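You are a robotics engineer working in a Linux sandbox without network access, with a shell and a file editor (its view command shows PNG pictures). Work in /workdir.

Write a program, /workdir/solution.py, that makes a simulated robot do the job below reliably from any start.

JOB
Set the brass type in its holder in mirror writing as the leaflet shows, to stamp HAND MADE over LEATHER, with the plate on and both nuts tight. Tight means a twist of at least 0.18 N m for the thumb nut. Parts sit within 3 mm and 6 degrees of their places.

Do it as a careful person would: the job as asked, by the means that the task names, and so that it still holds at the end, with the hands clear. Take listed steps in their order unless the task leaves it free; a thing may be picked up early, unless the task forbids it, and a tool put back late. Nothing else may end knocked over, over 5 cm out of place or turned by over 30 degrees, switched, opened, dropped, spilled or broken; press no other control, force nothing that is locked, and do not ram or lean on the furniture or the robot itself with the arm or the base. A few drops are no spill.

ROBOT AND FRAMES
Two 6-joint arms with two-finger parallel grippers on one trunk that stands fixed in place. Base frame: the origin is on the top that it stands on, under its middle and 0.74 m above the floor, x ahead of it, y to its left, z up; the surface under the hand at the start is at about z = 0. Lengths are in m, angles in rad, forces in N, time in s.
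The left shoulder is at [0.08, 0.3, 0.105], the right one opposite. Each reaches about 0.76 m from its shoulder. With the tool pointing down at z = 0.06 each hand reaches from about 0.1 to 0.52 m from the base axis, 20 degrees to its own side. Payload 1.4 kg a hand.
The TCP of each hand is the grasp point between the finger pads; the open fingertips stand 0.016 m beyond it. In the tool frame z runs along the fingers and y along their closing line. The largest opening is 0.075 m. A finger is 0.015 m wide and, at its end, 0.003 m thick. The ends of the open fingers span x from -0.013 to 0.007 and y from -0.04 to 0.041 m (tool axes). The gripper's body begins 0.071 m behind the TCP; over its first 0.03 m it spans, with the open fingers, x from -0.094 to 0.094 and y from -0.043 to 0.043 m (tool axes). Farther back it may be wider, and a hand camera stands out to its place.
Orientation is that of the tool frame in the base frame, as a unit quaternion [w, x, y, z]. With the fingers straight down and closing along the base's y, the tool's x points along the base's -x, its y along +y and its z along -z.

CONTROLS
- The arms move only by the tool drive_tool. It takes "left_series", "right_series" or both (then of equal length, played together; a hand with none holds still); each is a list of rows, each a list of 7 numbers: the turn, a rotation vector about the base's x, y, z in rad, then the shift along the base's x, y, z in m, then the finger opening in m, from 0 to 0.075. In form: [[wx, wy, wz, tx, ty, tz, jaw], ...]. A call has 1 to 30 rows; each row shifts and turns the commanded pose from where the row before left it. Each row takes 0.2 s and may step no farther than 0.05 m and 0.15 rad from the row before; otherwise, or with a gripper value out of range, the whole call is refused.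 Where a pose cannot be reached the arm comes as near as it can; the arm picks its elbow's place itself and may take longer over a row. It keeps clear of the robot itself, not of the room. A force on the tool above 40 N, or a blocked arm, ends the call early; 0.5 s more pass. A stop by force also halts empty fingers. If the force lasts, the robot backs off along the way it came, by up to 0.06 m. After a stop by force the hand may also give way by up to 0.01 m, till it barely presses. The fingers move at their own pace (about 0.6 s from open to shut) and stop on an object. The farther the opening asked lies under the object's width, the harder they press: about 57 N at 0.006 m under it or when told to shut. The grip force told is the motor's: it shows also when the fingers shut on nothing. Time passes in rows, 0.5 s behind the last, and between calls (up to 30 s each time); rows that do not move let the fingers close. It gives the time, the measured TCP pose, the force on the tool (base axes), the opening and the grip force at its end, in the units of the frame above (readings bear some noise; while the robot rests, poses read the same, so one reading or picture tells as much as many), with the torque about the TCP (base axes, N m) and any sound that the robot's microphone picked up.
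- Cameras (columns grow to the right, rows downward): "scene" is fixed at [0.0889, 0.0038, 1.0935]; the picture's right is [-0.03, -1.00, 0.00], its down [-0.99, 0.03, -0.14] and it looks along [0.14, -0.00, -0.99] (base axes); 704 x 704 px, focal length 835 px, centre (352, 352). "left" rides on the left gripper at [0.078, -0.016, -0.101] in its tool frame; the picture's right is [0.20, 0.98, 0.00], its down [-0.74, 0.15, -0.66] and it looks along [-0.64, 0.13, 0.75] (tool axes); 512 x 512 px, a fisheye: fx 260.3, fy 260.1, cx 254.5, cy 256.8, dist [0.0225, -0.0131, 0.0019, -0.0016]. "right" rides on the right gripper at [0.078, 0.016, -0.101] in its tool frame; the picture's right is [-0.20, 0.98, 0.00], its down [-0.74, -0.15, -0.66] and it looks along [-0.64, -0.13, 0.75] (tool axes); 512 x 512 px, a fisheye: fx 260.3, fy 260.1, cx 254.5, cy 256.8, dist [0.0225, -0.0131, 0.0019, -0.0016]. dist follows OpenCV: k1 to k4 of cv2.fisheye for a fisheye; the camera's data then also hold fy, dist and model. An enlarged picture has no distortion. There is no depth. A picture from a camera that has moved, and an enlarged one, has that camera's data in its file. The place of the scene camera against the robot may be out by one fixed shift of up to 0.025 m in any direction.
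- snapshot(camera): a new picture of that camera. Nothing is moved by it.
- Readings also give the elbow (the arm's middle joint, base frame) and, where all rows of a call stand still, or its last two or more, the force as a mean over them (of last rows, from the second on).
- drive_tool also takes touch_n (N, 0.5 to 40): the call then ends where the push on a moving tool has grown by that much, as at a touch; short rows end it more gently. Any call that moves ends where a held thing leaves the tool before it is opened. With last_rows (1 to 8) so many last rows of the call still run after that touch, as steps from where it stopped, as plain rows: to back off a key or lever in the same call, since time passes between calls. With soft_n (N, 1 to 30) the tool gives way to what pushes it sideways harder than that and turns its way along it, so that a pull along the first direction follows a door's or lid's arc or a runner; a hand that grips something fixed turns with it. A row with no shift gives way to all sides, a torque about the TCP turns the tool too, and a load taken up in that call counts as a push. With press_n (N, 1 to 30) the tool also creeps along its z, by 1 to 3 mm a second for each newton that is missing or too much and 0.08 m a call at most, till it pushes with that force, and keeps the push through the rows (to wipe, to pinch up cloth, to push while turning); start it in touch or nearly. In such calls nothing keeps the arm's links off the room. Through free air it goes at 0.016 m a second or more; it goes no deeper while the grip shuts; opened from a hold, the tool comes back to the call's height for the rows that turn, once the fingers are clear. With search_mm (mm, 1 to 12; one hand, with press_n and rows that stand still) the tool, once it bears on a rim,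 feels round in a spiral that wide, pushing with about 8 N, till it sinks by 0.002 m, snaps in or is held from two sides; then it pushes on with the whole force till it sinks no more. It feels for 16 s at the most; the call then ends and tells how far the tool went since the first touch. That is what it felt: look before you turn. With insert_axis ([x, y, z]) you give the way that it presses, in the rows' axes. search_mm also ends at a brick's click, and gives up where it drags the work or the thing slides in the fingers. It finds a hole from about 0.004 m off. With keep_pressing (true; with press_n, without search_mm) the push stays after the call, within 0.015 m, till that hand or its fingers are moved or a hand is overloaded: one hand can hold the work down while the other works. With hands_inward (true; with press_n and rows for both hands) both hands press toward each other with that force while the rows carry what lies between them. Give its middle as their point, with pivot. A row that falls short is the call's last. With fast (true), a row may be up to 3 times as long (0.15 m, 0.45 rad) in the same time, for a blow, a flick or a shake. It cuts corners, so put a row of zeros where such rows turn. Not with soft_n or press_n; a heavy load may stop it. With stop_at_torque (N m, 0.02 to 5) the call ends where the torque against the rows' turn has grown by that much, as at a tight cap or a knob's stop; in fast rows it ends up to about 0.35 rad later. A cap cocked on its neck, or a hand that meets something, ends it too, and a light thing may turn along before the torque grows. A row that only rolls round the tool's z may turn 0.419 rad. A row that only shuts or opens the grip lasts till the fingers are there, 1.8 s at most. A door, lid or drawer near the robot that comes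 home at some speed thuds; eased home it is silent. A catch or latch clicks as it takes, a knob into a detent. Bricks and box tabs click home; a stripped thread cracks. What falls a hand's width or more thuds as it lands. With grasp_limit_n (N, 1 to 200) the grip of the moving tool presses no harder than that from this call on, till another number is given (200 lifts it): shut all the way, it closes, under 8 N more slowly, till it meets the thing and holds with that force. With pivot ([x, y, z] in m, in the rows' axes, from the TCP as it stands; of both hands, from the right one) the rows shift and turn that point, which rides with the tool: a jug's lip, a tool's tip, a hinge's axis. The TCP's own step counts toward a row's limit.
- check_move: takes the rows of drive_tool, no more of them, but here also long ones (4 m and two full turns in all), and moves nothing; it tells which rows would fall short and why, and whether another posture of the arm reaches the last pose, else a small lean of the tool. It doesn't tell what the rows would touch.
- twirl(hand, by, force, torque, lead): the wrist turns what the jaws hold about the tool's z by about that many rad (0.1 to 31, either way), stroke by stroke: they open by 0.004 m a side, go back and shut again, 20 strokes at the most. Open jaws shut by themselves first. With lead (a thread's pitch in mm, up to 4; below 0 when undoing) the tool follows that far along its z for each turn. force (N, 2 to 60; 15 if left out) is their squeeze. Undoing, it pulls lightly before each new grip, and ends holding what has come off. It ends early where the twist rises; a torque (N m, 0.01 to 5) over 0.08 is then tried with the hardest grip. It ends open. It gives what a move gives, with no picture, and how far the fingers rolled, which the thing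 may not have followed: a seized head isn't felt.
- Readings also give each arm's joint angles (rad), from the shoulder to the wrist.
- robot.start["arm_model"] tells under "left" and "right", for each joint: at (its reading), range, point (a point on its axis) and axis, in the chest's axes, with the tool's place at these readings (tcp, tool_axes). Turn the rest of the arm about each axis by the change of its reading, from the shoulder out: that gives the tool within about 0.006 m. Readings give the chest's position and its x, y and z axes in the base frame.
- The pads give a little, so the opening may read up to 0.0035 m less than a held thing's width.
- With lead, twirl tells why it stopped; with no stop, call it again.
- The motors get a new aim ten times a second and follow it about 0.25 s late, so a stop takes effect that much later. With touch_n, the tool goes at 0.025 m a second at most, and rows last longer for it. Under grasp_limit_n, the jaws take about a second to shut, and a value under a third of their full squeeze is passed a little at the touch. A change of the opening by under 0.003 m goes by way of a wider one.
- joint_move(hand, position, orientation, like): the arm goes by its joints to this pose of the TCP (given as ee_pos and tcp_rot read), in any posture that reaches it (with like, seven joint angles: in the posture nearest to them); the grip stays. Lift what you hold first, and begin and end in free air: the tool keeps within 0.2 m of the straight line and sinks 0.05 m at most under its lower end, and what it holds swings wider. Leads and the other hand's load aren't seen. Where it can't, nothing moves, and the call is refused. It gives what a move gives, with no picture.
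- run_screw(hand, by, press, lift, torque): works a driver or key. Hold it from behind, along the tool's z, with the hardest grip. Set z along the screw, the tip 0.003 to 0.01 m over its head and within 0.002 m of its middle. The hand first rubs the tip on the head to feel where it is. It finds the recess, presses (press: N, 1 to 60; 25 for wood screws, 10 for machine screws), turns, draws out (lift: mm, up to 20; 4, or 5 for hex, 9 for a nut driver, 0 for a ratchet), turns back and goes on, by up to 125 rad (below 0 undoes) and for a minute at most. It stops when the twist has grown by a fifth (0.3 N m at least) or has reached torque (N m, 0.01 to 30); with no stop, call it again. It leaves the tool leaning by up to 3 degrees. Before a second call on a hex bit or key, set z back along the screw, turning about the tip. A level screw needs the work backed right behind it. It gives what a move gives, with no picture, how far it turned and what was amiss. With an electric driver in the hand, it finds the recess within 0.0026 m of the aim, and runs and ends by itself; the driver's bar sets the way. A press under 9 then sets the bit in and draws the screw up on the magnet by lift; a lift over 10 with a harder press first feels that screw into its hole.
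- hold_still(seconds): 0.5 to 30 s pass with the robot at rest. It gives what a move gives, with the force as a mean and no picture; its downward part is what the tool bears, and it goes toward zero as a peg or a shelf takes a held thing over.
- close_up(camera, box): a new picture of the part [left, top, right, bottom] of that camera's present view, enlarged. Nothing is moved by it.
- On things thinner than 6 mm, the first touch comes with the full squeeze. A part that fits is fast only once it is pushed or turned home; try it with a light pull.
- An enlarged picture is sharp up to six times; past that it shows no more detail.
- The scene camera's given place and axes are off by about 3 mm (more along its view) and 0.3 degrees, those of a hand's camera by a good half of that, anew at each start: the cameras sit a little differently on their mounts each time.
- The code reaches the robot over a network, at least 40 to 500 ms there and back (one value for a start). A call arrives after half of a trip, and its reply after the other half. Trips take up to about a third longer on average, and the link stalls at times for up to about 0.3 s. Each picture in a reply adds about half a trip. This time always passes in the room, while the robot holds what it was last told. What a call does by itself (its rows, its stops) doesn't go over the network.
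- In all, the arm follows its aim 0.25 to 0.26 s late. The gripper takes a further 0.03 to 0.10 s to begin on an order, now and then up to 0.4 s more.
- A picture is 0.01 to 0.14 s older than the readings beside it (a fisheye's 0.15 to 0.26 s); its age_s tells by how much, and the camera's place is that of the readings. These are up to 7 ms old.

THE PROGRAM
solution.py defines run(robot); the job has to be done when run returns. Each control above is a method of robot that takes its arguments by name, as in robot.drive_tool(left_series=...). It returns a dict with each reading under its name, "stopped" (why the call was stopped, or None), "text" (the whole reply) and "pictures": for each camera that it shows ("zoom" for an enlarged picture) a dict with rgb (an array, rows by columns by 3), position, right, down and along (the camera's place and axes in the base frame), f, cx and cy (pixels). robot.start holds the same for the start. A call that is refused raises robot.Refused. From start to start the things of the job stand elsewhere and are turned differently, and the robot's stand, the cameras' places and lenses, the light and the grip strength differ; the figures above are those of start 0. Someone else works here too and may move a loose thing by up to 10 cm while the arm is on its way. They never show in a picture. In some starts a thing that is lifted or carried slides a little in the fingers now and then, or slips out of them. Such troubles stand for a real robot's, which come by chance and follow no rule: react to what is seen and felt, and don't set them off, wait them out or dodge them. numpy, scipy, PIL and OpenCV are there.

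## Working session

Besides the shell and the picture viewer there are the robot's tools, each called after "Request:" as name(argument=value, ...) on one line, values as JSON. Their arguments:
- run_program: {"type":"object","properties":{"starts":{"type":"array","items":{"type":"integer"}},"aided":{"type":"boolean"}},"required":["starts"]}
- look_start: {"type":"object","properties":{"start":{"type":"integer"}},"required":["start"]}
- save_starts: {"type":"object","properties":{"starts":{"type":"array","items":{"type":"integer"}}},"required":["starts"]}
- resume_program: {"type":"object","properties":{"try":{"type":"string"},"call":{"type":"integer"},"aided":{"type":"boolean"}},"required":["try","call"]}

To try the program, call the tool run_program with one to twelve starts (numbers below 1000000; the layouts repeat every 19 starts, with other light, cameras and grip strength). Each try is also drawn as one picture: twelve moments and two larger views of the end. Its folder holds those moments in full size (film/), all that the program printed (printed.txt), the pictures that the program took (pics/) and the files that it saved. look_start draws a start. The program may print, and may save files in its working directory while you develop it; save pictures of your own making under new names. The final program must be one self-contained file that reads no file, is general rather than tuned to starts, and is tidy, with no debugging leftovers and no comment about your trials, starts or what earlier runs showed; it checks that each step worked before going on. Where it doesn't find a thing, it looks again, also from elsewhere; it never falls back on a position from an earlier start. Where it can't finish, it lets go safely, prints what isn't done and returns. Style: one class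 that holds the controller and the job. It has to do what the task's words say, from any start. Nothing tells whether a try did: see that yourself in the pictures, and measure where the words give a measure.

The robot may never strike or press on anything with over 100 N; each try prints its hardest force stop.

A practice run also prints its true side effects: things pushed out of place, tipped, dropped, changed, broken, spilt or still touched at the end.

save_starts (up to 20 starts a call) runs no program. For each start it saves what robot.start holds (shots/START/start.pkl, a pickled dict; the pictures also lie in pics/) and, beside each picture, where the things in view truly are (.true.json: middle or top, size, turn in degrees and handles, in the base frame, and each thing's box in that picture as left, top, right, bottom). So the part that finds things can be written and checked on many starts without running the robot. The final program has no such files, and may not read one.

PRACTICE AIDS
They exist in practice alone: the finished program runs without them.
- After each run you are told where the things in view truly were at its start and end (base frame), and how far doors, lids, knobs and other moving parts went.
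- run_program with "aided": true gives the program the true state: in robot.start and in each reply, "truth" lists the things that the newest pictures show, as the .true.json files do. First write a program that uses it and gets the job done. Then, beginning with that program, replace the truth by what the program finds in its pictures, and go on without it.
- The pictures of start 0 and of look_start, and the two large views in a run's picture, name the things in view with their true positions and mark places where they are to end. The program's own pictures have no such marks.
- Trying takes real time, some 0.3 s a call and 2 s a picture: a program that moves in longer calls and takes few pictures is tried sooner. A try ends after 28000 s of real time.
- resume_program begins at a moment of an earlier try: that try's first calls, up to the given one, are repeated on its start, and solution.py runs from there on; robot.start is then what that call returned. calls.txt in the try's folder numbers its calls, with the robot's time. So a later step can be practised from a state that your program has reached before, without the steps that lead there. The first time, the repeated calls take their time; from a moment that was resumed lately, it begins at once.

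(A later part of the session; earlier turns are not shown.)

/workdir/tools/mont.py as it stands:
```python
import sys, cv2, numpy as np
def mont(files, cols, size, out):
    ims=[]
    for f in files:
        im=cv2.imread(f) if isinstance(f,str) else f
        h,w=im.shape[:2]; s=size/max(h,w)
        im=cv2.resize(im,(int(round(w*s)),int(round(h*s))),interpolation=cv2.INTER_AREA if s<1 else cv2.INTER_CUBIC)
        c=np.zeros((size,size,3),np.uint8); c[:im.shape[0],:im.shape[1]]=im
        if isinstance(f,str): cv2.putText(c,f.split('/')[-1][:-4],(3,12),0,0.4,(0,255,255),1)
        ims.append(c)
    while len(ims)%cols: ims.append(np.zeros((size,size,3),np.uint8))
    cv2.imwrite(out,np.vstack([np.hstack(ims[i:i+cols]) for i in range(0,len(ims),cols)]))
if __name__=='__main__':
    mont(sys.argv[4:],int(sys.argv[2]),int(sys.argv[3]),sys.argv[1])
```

```bash
cd /workdir; python3 -c "
import pickle, numpy as np
np.set_printoptions(precision=4,suppress=True,linewidth=150)
from scipy.spatial.transform import Rotation as Ro
def rot(a,t): 
    a=np.array(a); return Ro.from_rotvec(a/np.linalg.norm(a)*t).as_matrix()
for st in (0,7):
  s=pickle.load(open(f'shots/{st}/start.pkl','rb'))
  for h in ('left','right'):
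    m=s['arm_model'][h]
    q0=np.array([0,0,0,np.pi/2,np.pi/2,np.pi/2,0.])
    R=np.eye(3);p=np.zeros(3)
    print(h, m['range'])
    for i in range(7):
        if i==2: continue
        a=np.array(m['axis'][i]);pt=np.array(m['point'][i])
        print(i,R@pt+p+s['chest position'],R@a)
        Ri=rot(a,q0[i]-m['at'][i]); p=p+R@(pt-Ri@pt); R=R@Ri
    print('tcp',R@m['tcp']+p+s['chest position']); print(R@np.array(m['tool_axes']).T)
for st in range(19):
  s=pickle.load(open(f'shots/{st}/start.pkl','rb'))
  c=s['pictures']['scene']; l=s['pictures']['left']
  print(st,c['position'],c['along'],c['f'],l['f'],l['fy'],l['cx'],l['cy'],l['dist'],s['left_ee_pos'],s['chest position'])
"
```

```text
left [[-2.58309, 3.01942], [-1.53589, 2.05949], [0.0, 0.0], [0.03491, 3.05433], [-1.53589, 1.53589], [0.03491, 3.10669], [-2.05949, 2.05949]]
0 [0.06   0.2999 0.064 ] [ 0.  0. -1.]
1 [0.08   0.2999 0.1049] [-0.  1.  0.]
3 [0.08   0.2999 0.3689] [-0.  1. -0.]
4 [0.325  0.2999 0.4289] [-0.  1. -0.]
5 [0.3645 0.2999 0.3549] [ 1.      0.     -0.0001]
6 [0.325  0.2999 0.3196] [0.0001 0.     1.    ]
tcp [0.2809 0.2999 0.1886]
[[-1.      0.     -0.0001]
 [ 0.0001  1.     -0.    ]
 [ 0.0001  0.0001 -1.    ]]
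right [[-2.58309, 3.01942], [-1.53589, 2.05949], [0.0, 0.0], [0.03491, 3.05433], [-1.53589, 1.53589], [0.03491, 3.10669], [-2.05949, 2.05949]]
0 [ 0.06   -0.3001  0.064 ] [0. 0. 1.]
1 [ 0.08   -0.3001  0.1049] [-0.0001  1.      0.    ]
3 [ 0.0799 -0.3     0.3689] [-0.0001  1.     -0.    ]
4 [ 0.3249 -0.3001  0.429 ] [-0.0001  1.      0.    ]
5 [ 0.3644 -0.3001  0.3549] [-1.     -0.0001 -0.0001]
6 [ 0.325  -0.3001  0.3196] [ 0.0001 -0.     -1.    ]
tcp [ 0.2809 -0.3001  0.1886]
[[-1.     -0.0001  0.0001]
 [-0.0001  1.     -0.    ]
 [-0.0001 -0.     -1.    ]]
left [[-2.58309, 3.01942], [-1.53589, 2.05949], [0.0, 0.0], [0.03491, 3.05433], [-1.53589, 1.53589], [0.03491, 3.10669], [-2.05949, 2.05949]]
0 [0.0599 0.3001 0.0642] [ 0.  0. -1.]
1 [0.0799 0.3    0.1051] [0. 1. 0.]
3 [0.0799 0.3001 0.3691] [0. 1. 0.]
4 [0.3249 0.3001 0.4291] [0. 1. 0.]
5 [0.3644 0.3    0.3552] [ 1.     -0.      0.0002]
6 [0.3249 0.3001 0.3199] [-0.0001 -0.      1.    ]
tcp [0.2809 0.3001 0.1889]
[[-1.      0.0001  0.0001]
 [ 0.0001  1.      0.    ]
 [-0.0001  0.     -1.    ]]
right [[-2.58309, 3.01942], [-1.53589, 2.05949], [0.0, 0.0], [0.03491, 3.05433], [-1.53589, 1.53589], [0.03491, 3.10669], [-2.05949, 2.05949]]
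0 [ 0.0599 -0.2999  0.0642] [0. 0. 1.]
1 [ 0.0799 -0.2998  0.1051] [0. 1. 0.]
3 [ 0.0799 -0.2999  0.3691] [ 0.  1. -0.]
4 [ 0.3248 -0.2999  0.4291] [0. 1. 0.]
5 [ 0.3644 -0.2999  0.3551] [-1.      0.     -0.0001]
6 [ 0.3249 -0.2999  0.3198] [ 0.0001 -0.0001 -1.    ]
tcp [ 0.2809 -0.2999  0.1888]
[[-1.      0.      0.0001]
 [ 0.      1.     -0.0001]
 [-0.0001 -0.0001 -1.    ]]
0 [0.0889 0.0038 1.0935] [ 0.1425 -0.0046 -0.9898] 834.6 260.3 260.1 254.5 256.8 [ 0.0225 -0.0131  0.0019 -0.0016] [0.3972, 0.2972, 0.1135] [0.0, -0.0001, 0.1049]
1 [0.0717 0.0415 1.0387] [ 0.1875 -0.0372 -0.9816] 880.1 260.3 260.1 254.5 256.8 [ 0.0225 -0.0131  0.0019 -0.0016] [0.3983, 0.297, 0.1119] [0.0, 0.0, 0.105]
2 [-0.0377  0.0332  1.0193] [ 0.279  -0.0389 -0.9595] 789.4 260.3 260.1 254.5 256.8 [ 0.0225 -0.0131  0.0019 -0.0016] [0.3985, 0.2974, 0.1178] [0.0, -0.0002, 0.1049]
3 [-0.2317  0.473   0.7536] [ 0.4429 -0.6005 -0.6658] 967.1 260.3 260.1 254.5 256.8 [ 0.0225 -0.0131  0.0019 -0.0016] [0.3966, 0.2967, 0.1143] [0.0001, -0.0001, 0.105]
4 [0.042  0.1553 0.9882] [ 0.3446 -0.174  -0.9225] 832.4 260.3 260.1 254.5 256.8 [ 0.0225 -0.0131  0.0019 -0.0016] [0.3976, 0.2975, 0.114] [0.0, 0.0001, 0.1049]
5 [0.1038 0.1129 1.0194] [ 0.2163 -0.1152 -0.9695] 803.8 260.3 260.1 254.5 256.8 [ 0.0225 -0.0131  0.0019 -0.0016] [0.3968, 0.297, 0.1149] [0.0, -0.0, 0.105]
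6 [-0.0173 -0.0443  1.0133] [ 0.2579  0.0572 -0.9645] 803.6 260.3 260.1 254.5 256.8 [ 0.0225 -0.0131  0.0019 -0.0016] [0.3959, 0.2968, 0.1121] [0.0, 0.0001, 0.105]
7 [-0.1723 -0.1758  1.2962] [ 0.3191  0.2133 -0.9234] 956.4 260.3 260.1 254.5 256.8 [ 0.0225 -0.0131  0.0019 -0.0016] [0.3973, 0.2969, 0.1133] [-0.0001, 0.0001, 0.1051]
8 [-0.0204  0.0501  1.0141] [ 0.2996 -0.0736 -0.9512] 711.9 260.3 260.1 254.5 256.8 [ 0.0225 -0.0131  0.0019 -0.0016] [0.3964, 0.2969, 0.1125] [0.0001, 0.0001, 0.1047]
9 [0.0461 0.0466 0.9557] [ 0.3215 -0.0676 -0.9445] 792.4 260.3 260.1 254.5 256.8 [ 0.0225 -0.0131  0.0019 -0.0016] [0.3962, 0.2966, 0.1138] [-0.0001, 0.0001, 0.1051]
10 [0.0034 0.3642 0.9001] [ 0.2677 -0.4261 -0.8642] 745.4 260.3 260.1 254.5 256.8 [ 0.0225 -0.0131  0.0019 -0.0016] [0.3972, 0.2968, 0.1141] [0.0001, 0.0001, 0.105]
11 [-0.0457 -0.089   1.0372] [ 0.2492  0.0085 -0.9684] 728.0 260.3 260.1 254.5 256.8 [ 0.0225 -0.0131  0.0019 -0.0016] [0.3973, 0.2969, 0.1132] [0.0002, -0.0001, 0.1051]
12 [-0.2507 -0.944   1.5157] [ 0.3075  0.4797 -0.8217] 967.1 260.3 260.1 254.5 256.8 [ 0.0225 -0.0131  0.0019 -0.0016] [0.3968, 0.2966, 0.1131] [0.0002, 0.0001, 0.1051]
13 [-0.2866 -0.6316  1.0948] [ 0.4484  0.4791 -0.7546] 967.1 260.3 260.1 254.5 256.8 [ 0.0225 -0.0131  0.0019 -0.0016] [0.3984, 0.2965, 0.1234] [-0.0001, 0.0001, 0.105]
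14 [-0.055   0.1005  0.9885] [ 0.2915 -0.1683 -0.9417] 821.8 260.3 260.1 254.5 256.8 [ 0.0225 -0.0131  0.0019 -0.0016] [0.3971, 0.2977, 0.1054] [0.0, -0.0, 0.1049]
15 [-0.1118 -0.0601  1.368 ] [ 0.2643  0.0195 -0.9642] 943.1 260.3 260.1 254.5 256.8 [ 0.0225 -0.0131  0.0019 -0.0016] [0.3961, 0.2974, 0.1149] [-0.0001, -0.0, 0.1049]
16 [-0.0129  0.1014  1.365 ] [ 0.2116 -0.0097 -0.9773] 967.1 260.3 260.1 254.5 256.8 [ 0.0225 -0.0131  0.0019 -0.0016] [0.3972, 0.2967, 0.1184] [-0.0002, 0.0, 0.1049]
17 [0.0362 0.0058 1.0394] [ 0.2598  0.0059 -0.9657] 767.8 260.3 260.1 254.5 256.8 [ 0.0225 -0.0131  0.0019 -0.0016] [0.3943, 0.2969, 0.1172] [-0.0001, -0.0001, 0.1048]
18 [-0.0265  0.3804  0.9078] [ 0.2416 -0.5015 -0.8307] 749.2 260.3 260.1 254.5 256.8 [ 0.0225 -0.0131  0.0019 -0.0016] [0.3974, 0.2969, 0.1134] [0.0, 0.0, 0.1051]
```

View /workdir/runs/003_start7/pics/000_scene.png

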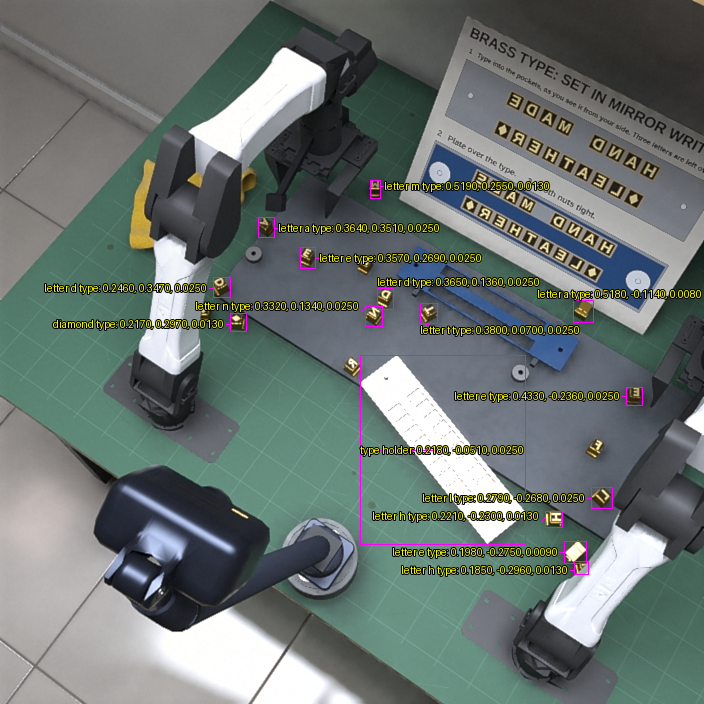

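```bash
cd /workdir
cat > kin.py <<'EOF'
import numpy as np
from scipy.spatial.transform import Rotation as Ro
def rv(v): return Ro.from_rotvec(np.asarray(v,float)).as_matrix()
def logr(R): return Ro.from_matrix(R).as_rotvec()
def rx(a): c,s=np.cos(a),np.sin(a); return np.array([[1,0,0],[0,c,-s],[0,s,c]])
def ry(a): c,s=np.cos(a),np.sin(a); return np.array([[c,0,s],[0,1,0],[-s,0,c]])
def rz(a): c,s=np.cos(a),np.sin(a); return np.array([[c,-s,0],[s,c,0],[0,0,1]])
DOWN=np.diag([-1.,1,-1])
SIDE={'left':1,'right':-1}
def quatR(q): return Ro.from_quat([q[1],q[2],q[3],q[0]]).as_matrix()
# canonical angles: a0 about +z, a1,a2,a3 about +y (0 at upright / level / down), a4 about +x, a5 about +z
def canon(h,q):
    s=SIDE[h]; return np.array([-s*q[0],q[1],q[3]-np.pi/2,q[4]-np.pi/2,s*(q[5]-np.pi/2),s*q[6]])
def fk(h,a,frames=False):
    p=np.array([0.06,0.3*SIDE[h],0.064]); R=rz(a[0]); F=[(p,R[:,2])]
    p=p+R@[0.02,0,0.041]; R=R@ry(a[1]); F.append((p,R[:,1]))
    p=p+R@[0,0,0.264]; R=R@ry(a[2]); F.append((p,R[:,1]))
    p=p+R@[0.245,0,0.06]; R=R@ry(a[3]); F.append((p,R[:,1]))
    p=p+R@[0,0,-0.074]; R=R@rx(a[4]); F.append((p,R[:,0]))
    R=R@rz(a[5]); F.append((p,R[:,2]))
    p=p+R@[-0.0441,0,-0.1663]
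    return (p,R@DOWN,F) if frames else (p,R@DOWN)
def ik(h,p,R):
    M=R@DOWN; w=p-M@[-0.0441,0,-0.1663]; d=w-[0.06,0.3*SIDE[h],0.105]
    a0=np.arctan2(d[1],d[0]); N=rz(-a0)@M
    a4=np.arcsin(-N[1,2]); pit=np.arctan2(N[0,2],N[2,2]); a5=np.arctan2(N[1,0],N[1,1])
    r=np.hypot(d[0],d[1])-0.02+0.074*np.sin(pit); z=d[2]+0.074*np.cos(pit)
    l1,l2=0.264,np.hypot(.245,.06); c=(r*r+z*z-l1*l1-l2*l2)/(2*l1*l2)
    if abs(c)>1: return None
    e=np.arccos(c); a1=np.arctan2(r,z)-np.arctan2(l2*np.sin(e),l1+l2*np.cos(e))
    a2=e-np.arctan2(.245,.06)
    return np.array([a0,a1,a2,pit-a1-a2,a4,a5])
LO=np.array([-2.58,-1.536,0.035-np.pi/2,-1.536-np.pi/2,-1.536,-2.059]); HI=np.array([2.58,2.059,3.054-np.pi/2,1.536-np.pi/2,1.536,2.059])
def margin(h,p,R):
    a=ik(h,p,R)
    return -9 if a is None else min((a-LO).min(),(HI-a).min())
def tool(yaw,pitch=0,roll=0): return rz(yaw)@ry(pitch)@rx(roll)@DOWN
EOF
python3 -c "
from kin import *
import pickle
np.set_printoptions(precision=4,suppress=True,linewidth=150)
s=pickle.load(open('shots/0/start.pkl','rb'))
for h in SIDE:
    a=canon(h,s['arm_model'][h]['at']); p,R=fk(h,a); print(p,s[h+'_ee_pos'],a,ik(h,p,R))
    c=s['pictures'][h]; print(R.T@(c['position']-p),R.T@c['right'],R.T@c['down'],R.T@c['along'])
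print(fk('right',canon('right',[0.574, 0.471, 0.0, 1.265, 1.422, 1.552, 0.572])))
for pitch in (-60,-45,-30,-15,0,15,30,45):
  for z in (0.02,0.06,0.1,0.14,0.18,0.22):
    rr=[r for r in np.arange(0.0,0.8,0.01) if margin('right',np.array([0.06+r,-0.3,z]),tool(0,np.radians(pitch)))>0.02]
    print(pitch,z,(round(rr[0],2),round(rr[-1],2)) if rr else None,end=' | ')
  print()
"
```

```text
[0.3971 0.2973 0.1136] [0.3972, 0.2972, 0.1135] [-0.0059  0.4479 -0.2471 -0.1794 -0.0028  0.0063] [-0.0059  0.4479 -0.2471 -0.1794 -0.0028  0.0063]
[ 0.0776 -0.0161 -0.1008] [ 0.2016  0.9795 -0.0004] [-0.7383  0.1517 -0.6572] [-0.6437  0.1327  0.7538]
[ 0.398  -0.297   0.1204] [0.3981, -0.297, 0.1202] [ 0.0061  0.4594 -0.2897 -0.1424  0.0042 -0.0061] [ 0.0061  0.4594 -0.2897 -0.1424  0.0042 -0.0061]
[ 0.0778  0.0166 -0.1011] [-0.2042  0.9789 -0.0005] [-0.7378 -0.1543 -0.6573] [-0.6435 -0.1337  0.7536]
(array([ 0.3395, -0.0871,  0.12  ]), array([[-0.9997, -0.0018, -0.024 ],
       [-0.0019,  1.    ,  0.0069],
       [ 0.024 ,  0.0069, -0.9997]]))
-60 0.02 (np.float64(0.26), np.float64(0.71)) | -60 0.06 (np.float64(0.18), np.float64(0.7)) | -60 0.1 (np.float64(0.16), np.float64(0.69)) | -60 0.14 (np.float64(0.13), np.float64(0.68)) | -60 0.18 (np.float64(0.13), np.float64(0.66)) | -60 0.22 (np.float64(0.13), np.float64(0.64)) | 
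-45 0.02 (np.float64(0.13), np.float64(0.66)) | -45 0.06 (np.float64(0.11), np.float64(0.65)) | -45 0.1 (np.float64(0.09), np.float64(0.63)) | -45 0.14 (np.float64(0.09), np.float64(0.61)) | -45 0.18 (np.float64(0.09), np.float64(0.59)) | -45 0.22 (np.float64(0.09), np.float64(0.56)) | 
-30 0.02 (np.float64(0.06), np.float64(0.59)) | -30 0.06 (np.float64(0.05), np.float64(0.58)) | -30 0.1 (np.float64(0.05), np.float64(0.56)) | -30 0.14 (np.float64(0.05), np.float64(0.54)) | -30 0.18 (np.float64(0.08), np.float64(0.51)) | -30 0.22 (np.float64(0.11), np.float64(0.48)) | 
-15 0.02 (np.float64(0.01), np.float64(0.53)) | -15 0.06 (np.float64(0.02), np.float64(0.51)) | -15 0.1 (np.float64(0.04), np.float64(0.49)) | -15 0.14 (np.float64(0.07), np.float64(0.46)) | -15 0.18 (np.float64(0.11), np.float64(0.42)) | -15 0.22 (np.float64(0.19), np.float64(0.35)) | 
0 0.02 (np.float64(0.0), np.float64(0.46)) | 0 0.06 (np.float64(0.01), np.float64(0.44)) | 0 0.1 (np.float64(0.04), np.float64(0.4)) | 0 0.14 (np.float64(0.1), np.float64(0.35)) | 0 0.18 None | 0 0.22 None | 
15 0.02 (np.float64(0.0), np.float64(0.38)) | 15 0.06 (np.float64(0.0), np.float64(0.34)) | 15 0.1 (np.float64(0.05), np.float64(0.28)) | 15 0.14 None | 15 0.18 None | 15 0.22 None | 
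30 0.02 (np.float64(0.0), np.float64(0.28)) | 30 0.06 (np.float64(0.0), np.float64(0.23)) | 30 0.1 None | 30 0.14 None | 30 0.18 None | 30 0.22 None | 
45 0.02 (np.float64(0.0), np.float64(0.2)) | 45 0.06 (np.float64(0.0), np.float64(0.14)) | 45 0.1 None | 45 0.14 None | 45 0.18 None | 45 0.22 None | 
```

```bash
cd /workdir; cat > base_dev.py <<'EOF'
import pickle, time
class Dev:
    def __init__(s, robot):
        s.robot=robot; s.r=robot.start; s.log=[]
        s.cmd={h:s.pose(h) for h in SIDE}; s.jaw={h:0.075 for h in SIDE}
    def pose(s,h): return np.array(s.r[h+'_ee_pos']), quatR(s.r[h+'_tcp_rot'])
    def rows(s,h,p,R,jaw,n):
        p0,R0=s.cmd[h]; return [[*map(float,logr(R@R0.T)/n),*map(float,(p-p0)/n),jaw]]*n
    def go(s,goals,jaw=None,step=0.035,still=0,**kw):
        n=1
        for h,(p,R) in goals.items():
            p0,R0=s.cmd[h]; n=max(n,int(np.ceil(max(np.linalg.norm(p-p0)/step,np.linalg.norm(logr(R@R0.T))/0.14))))
        a={}
        for h,(p,R) in goals.items():
            if jaw is not None: s.jaw[h]=jaw
            a[h+'_series']=s.rows(h,np.array(p),R,s.jaw[h],n)+[[0,0,0,0,0,0,s.jaw[h]]]*still; s.cmd[h]=(np.array(p,float),R)
        for i in range(0,n+still,30):
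            s.r=s.robot.drive_tool(**{k:v[i:i+30] for k,v in a.items()},**kw)
            if s.r['stopped']: print('STOP',s.r['stopped']); break
        return s.r
    def rec(s,tag,pic,**kw):
        s.log.append(dict(tag=tag,pic=pic,r={k:v for k,v in s.r.items() if k not in('pictures','text','truth')},cmd=dict(s.cmd),**kw))
    def snap(s,cam): return s.robot.snapshot(camera=cam)['pictures'][cam]
    def zoom(s,cam,box): return s.robot.close_up(camera=cam,box=[int(round(b)) for b in box])['pictures']['zoom']
    def save(s): pickle.dump(s.log,open('log.pkl','wb'))
def proj(c,P):
    d=np.atleast_2d(P)-c['position']; x,y,z=d@c['right'],d@c['down'],d@c['along']
    if 'dist' in c:
        r=np.hypot(x,y)+1e-12; t=np.arctan2(r,z); k=c['dist']; td=t*(1+k[0]*t**2+k[1]*t**4+k[2]*t**6+k[3]*t**8)
        return np.c_[c['cx']+c['f']*td*x/r,c['cy']+c['fy']*td*y/r]
    return np.c_[c['cx']+c['f']*x/z,c['cy']+c['f']*y/z]
EOF
cat > e1.py <<'EOF'
def run(robot):
    d=Dev(robot); t0=time.time()
    H=np.array([t for t in robot.start['truth'] if t['name']=='type holder'][0]['centre'])
    rng=np.random.default_rng(1)
    home={h:d.cmd[h] for h in SIDE}
    for h in SIDE:
        sg=SIDE[h]; n=0
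        o='left' if h=='right' else 'right'
        d.go({o:(np.array([0.25,-sg*0.45,0.12]),tool(-sg*0.6))})
        while n<22:
            p=H+[rng.uniform(-.1,.12),rng.uniform(-.15,.15)+sg*0.05,0]; p[2]=rng.uniform(.075,.15)
            az=np.arctan2(p[1]-sg*.3,p[0]-.06)
            R=rz(az)@ry(rng.uniform(-.45,.05))@rx(rng.uniform(-.2,.2))@rz(rng.uniform(-1.8,1.8))@DOWN
            if margin(h,p,R)<0.05: continue
            cam=p+R@[0.078,0,-0.101]; al=R@[-.64,sg*.13,.75]; v=H-cam
            if cam[2]<0.12 or v@al/np.linalg.norm(v)<0.75 or (R.T@v)[0]/(R.T@v)[2]<-0.75: continue
            a0=ik(h,*d.cmd[h]); a1=ik(h,p,R)
            k=int(np.ceil(np.abs(a1-a0).max()/1.2))
            for i in range(1,k+1):
                d.go({h:fk(h,a0+(a1-a0)*i/k)},jaw=0.075)
            d.rec('cal',d.snap(h),hand=h,H=H); n+=1
        print(h,time.time()-t0,d.r['time_s'])
        d.go({h:(np.array([0.25,sg*0.2,0.1]),tool(-sg*0.5))})
        # small steps
        for ax in range(3):
            for st in [0.0005]*6+[-0.0005]*8+[0.002]*3+[-0.002]*3:
                if h=='left': break
                p,R=d.cmd[h]; p=p.copy(); p[ax]+=st; d.go({h:(p,R)})
                q,Q=d.pose(h); print(ax,st,np.round((q-p)*1000,1),np.round(np.degrees(logr(Q@R.T)),1),d.r[h+'_contact_force'])
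    print(time.time()-t0,d.r['time_s'])
    d.save()
EOF
cat kin.py base_dev.py e1.py > solution.py
```

```text
(no output)
```

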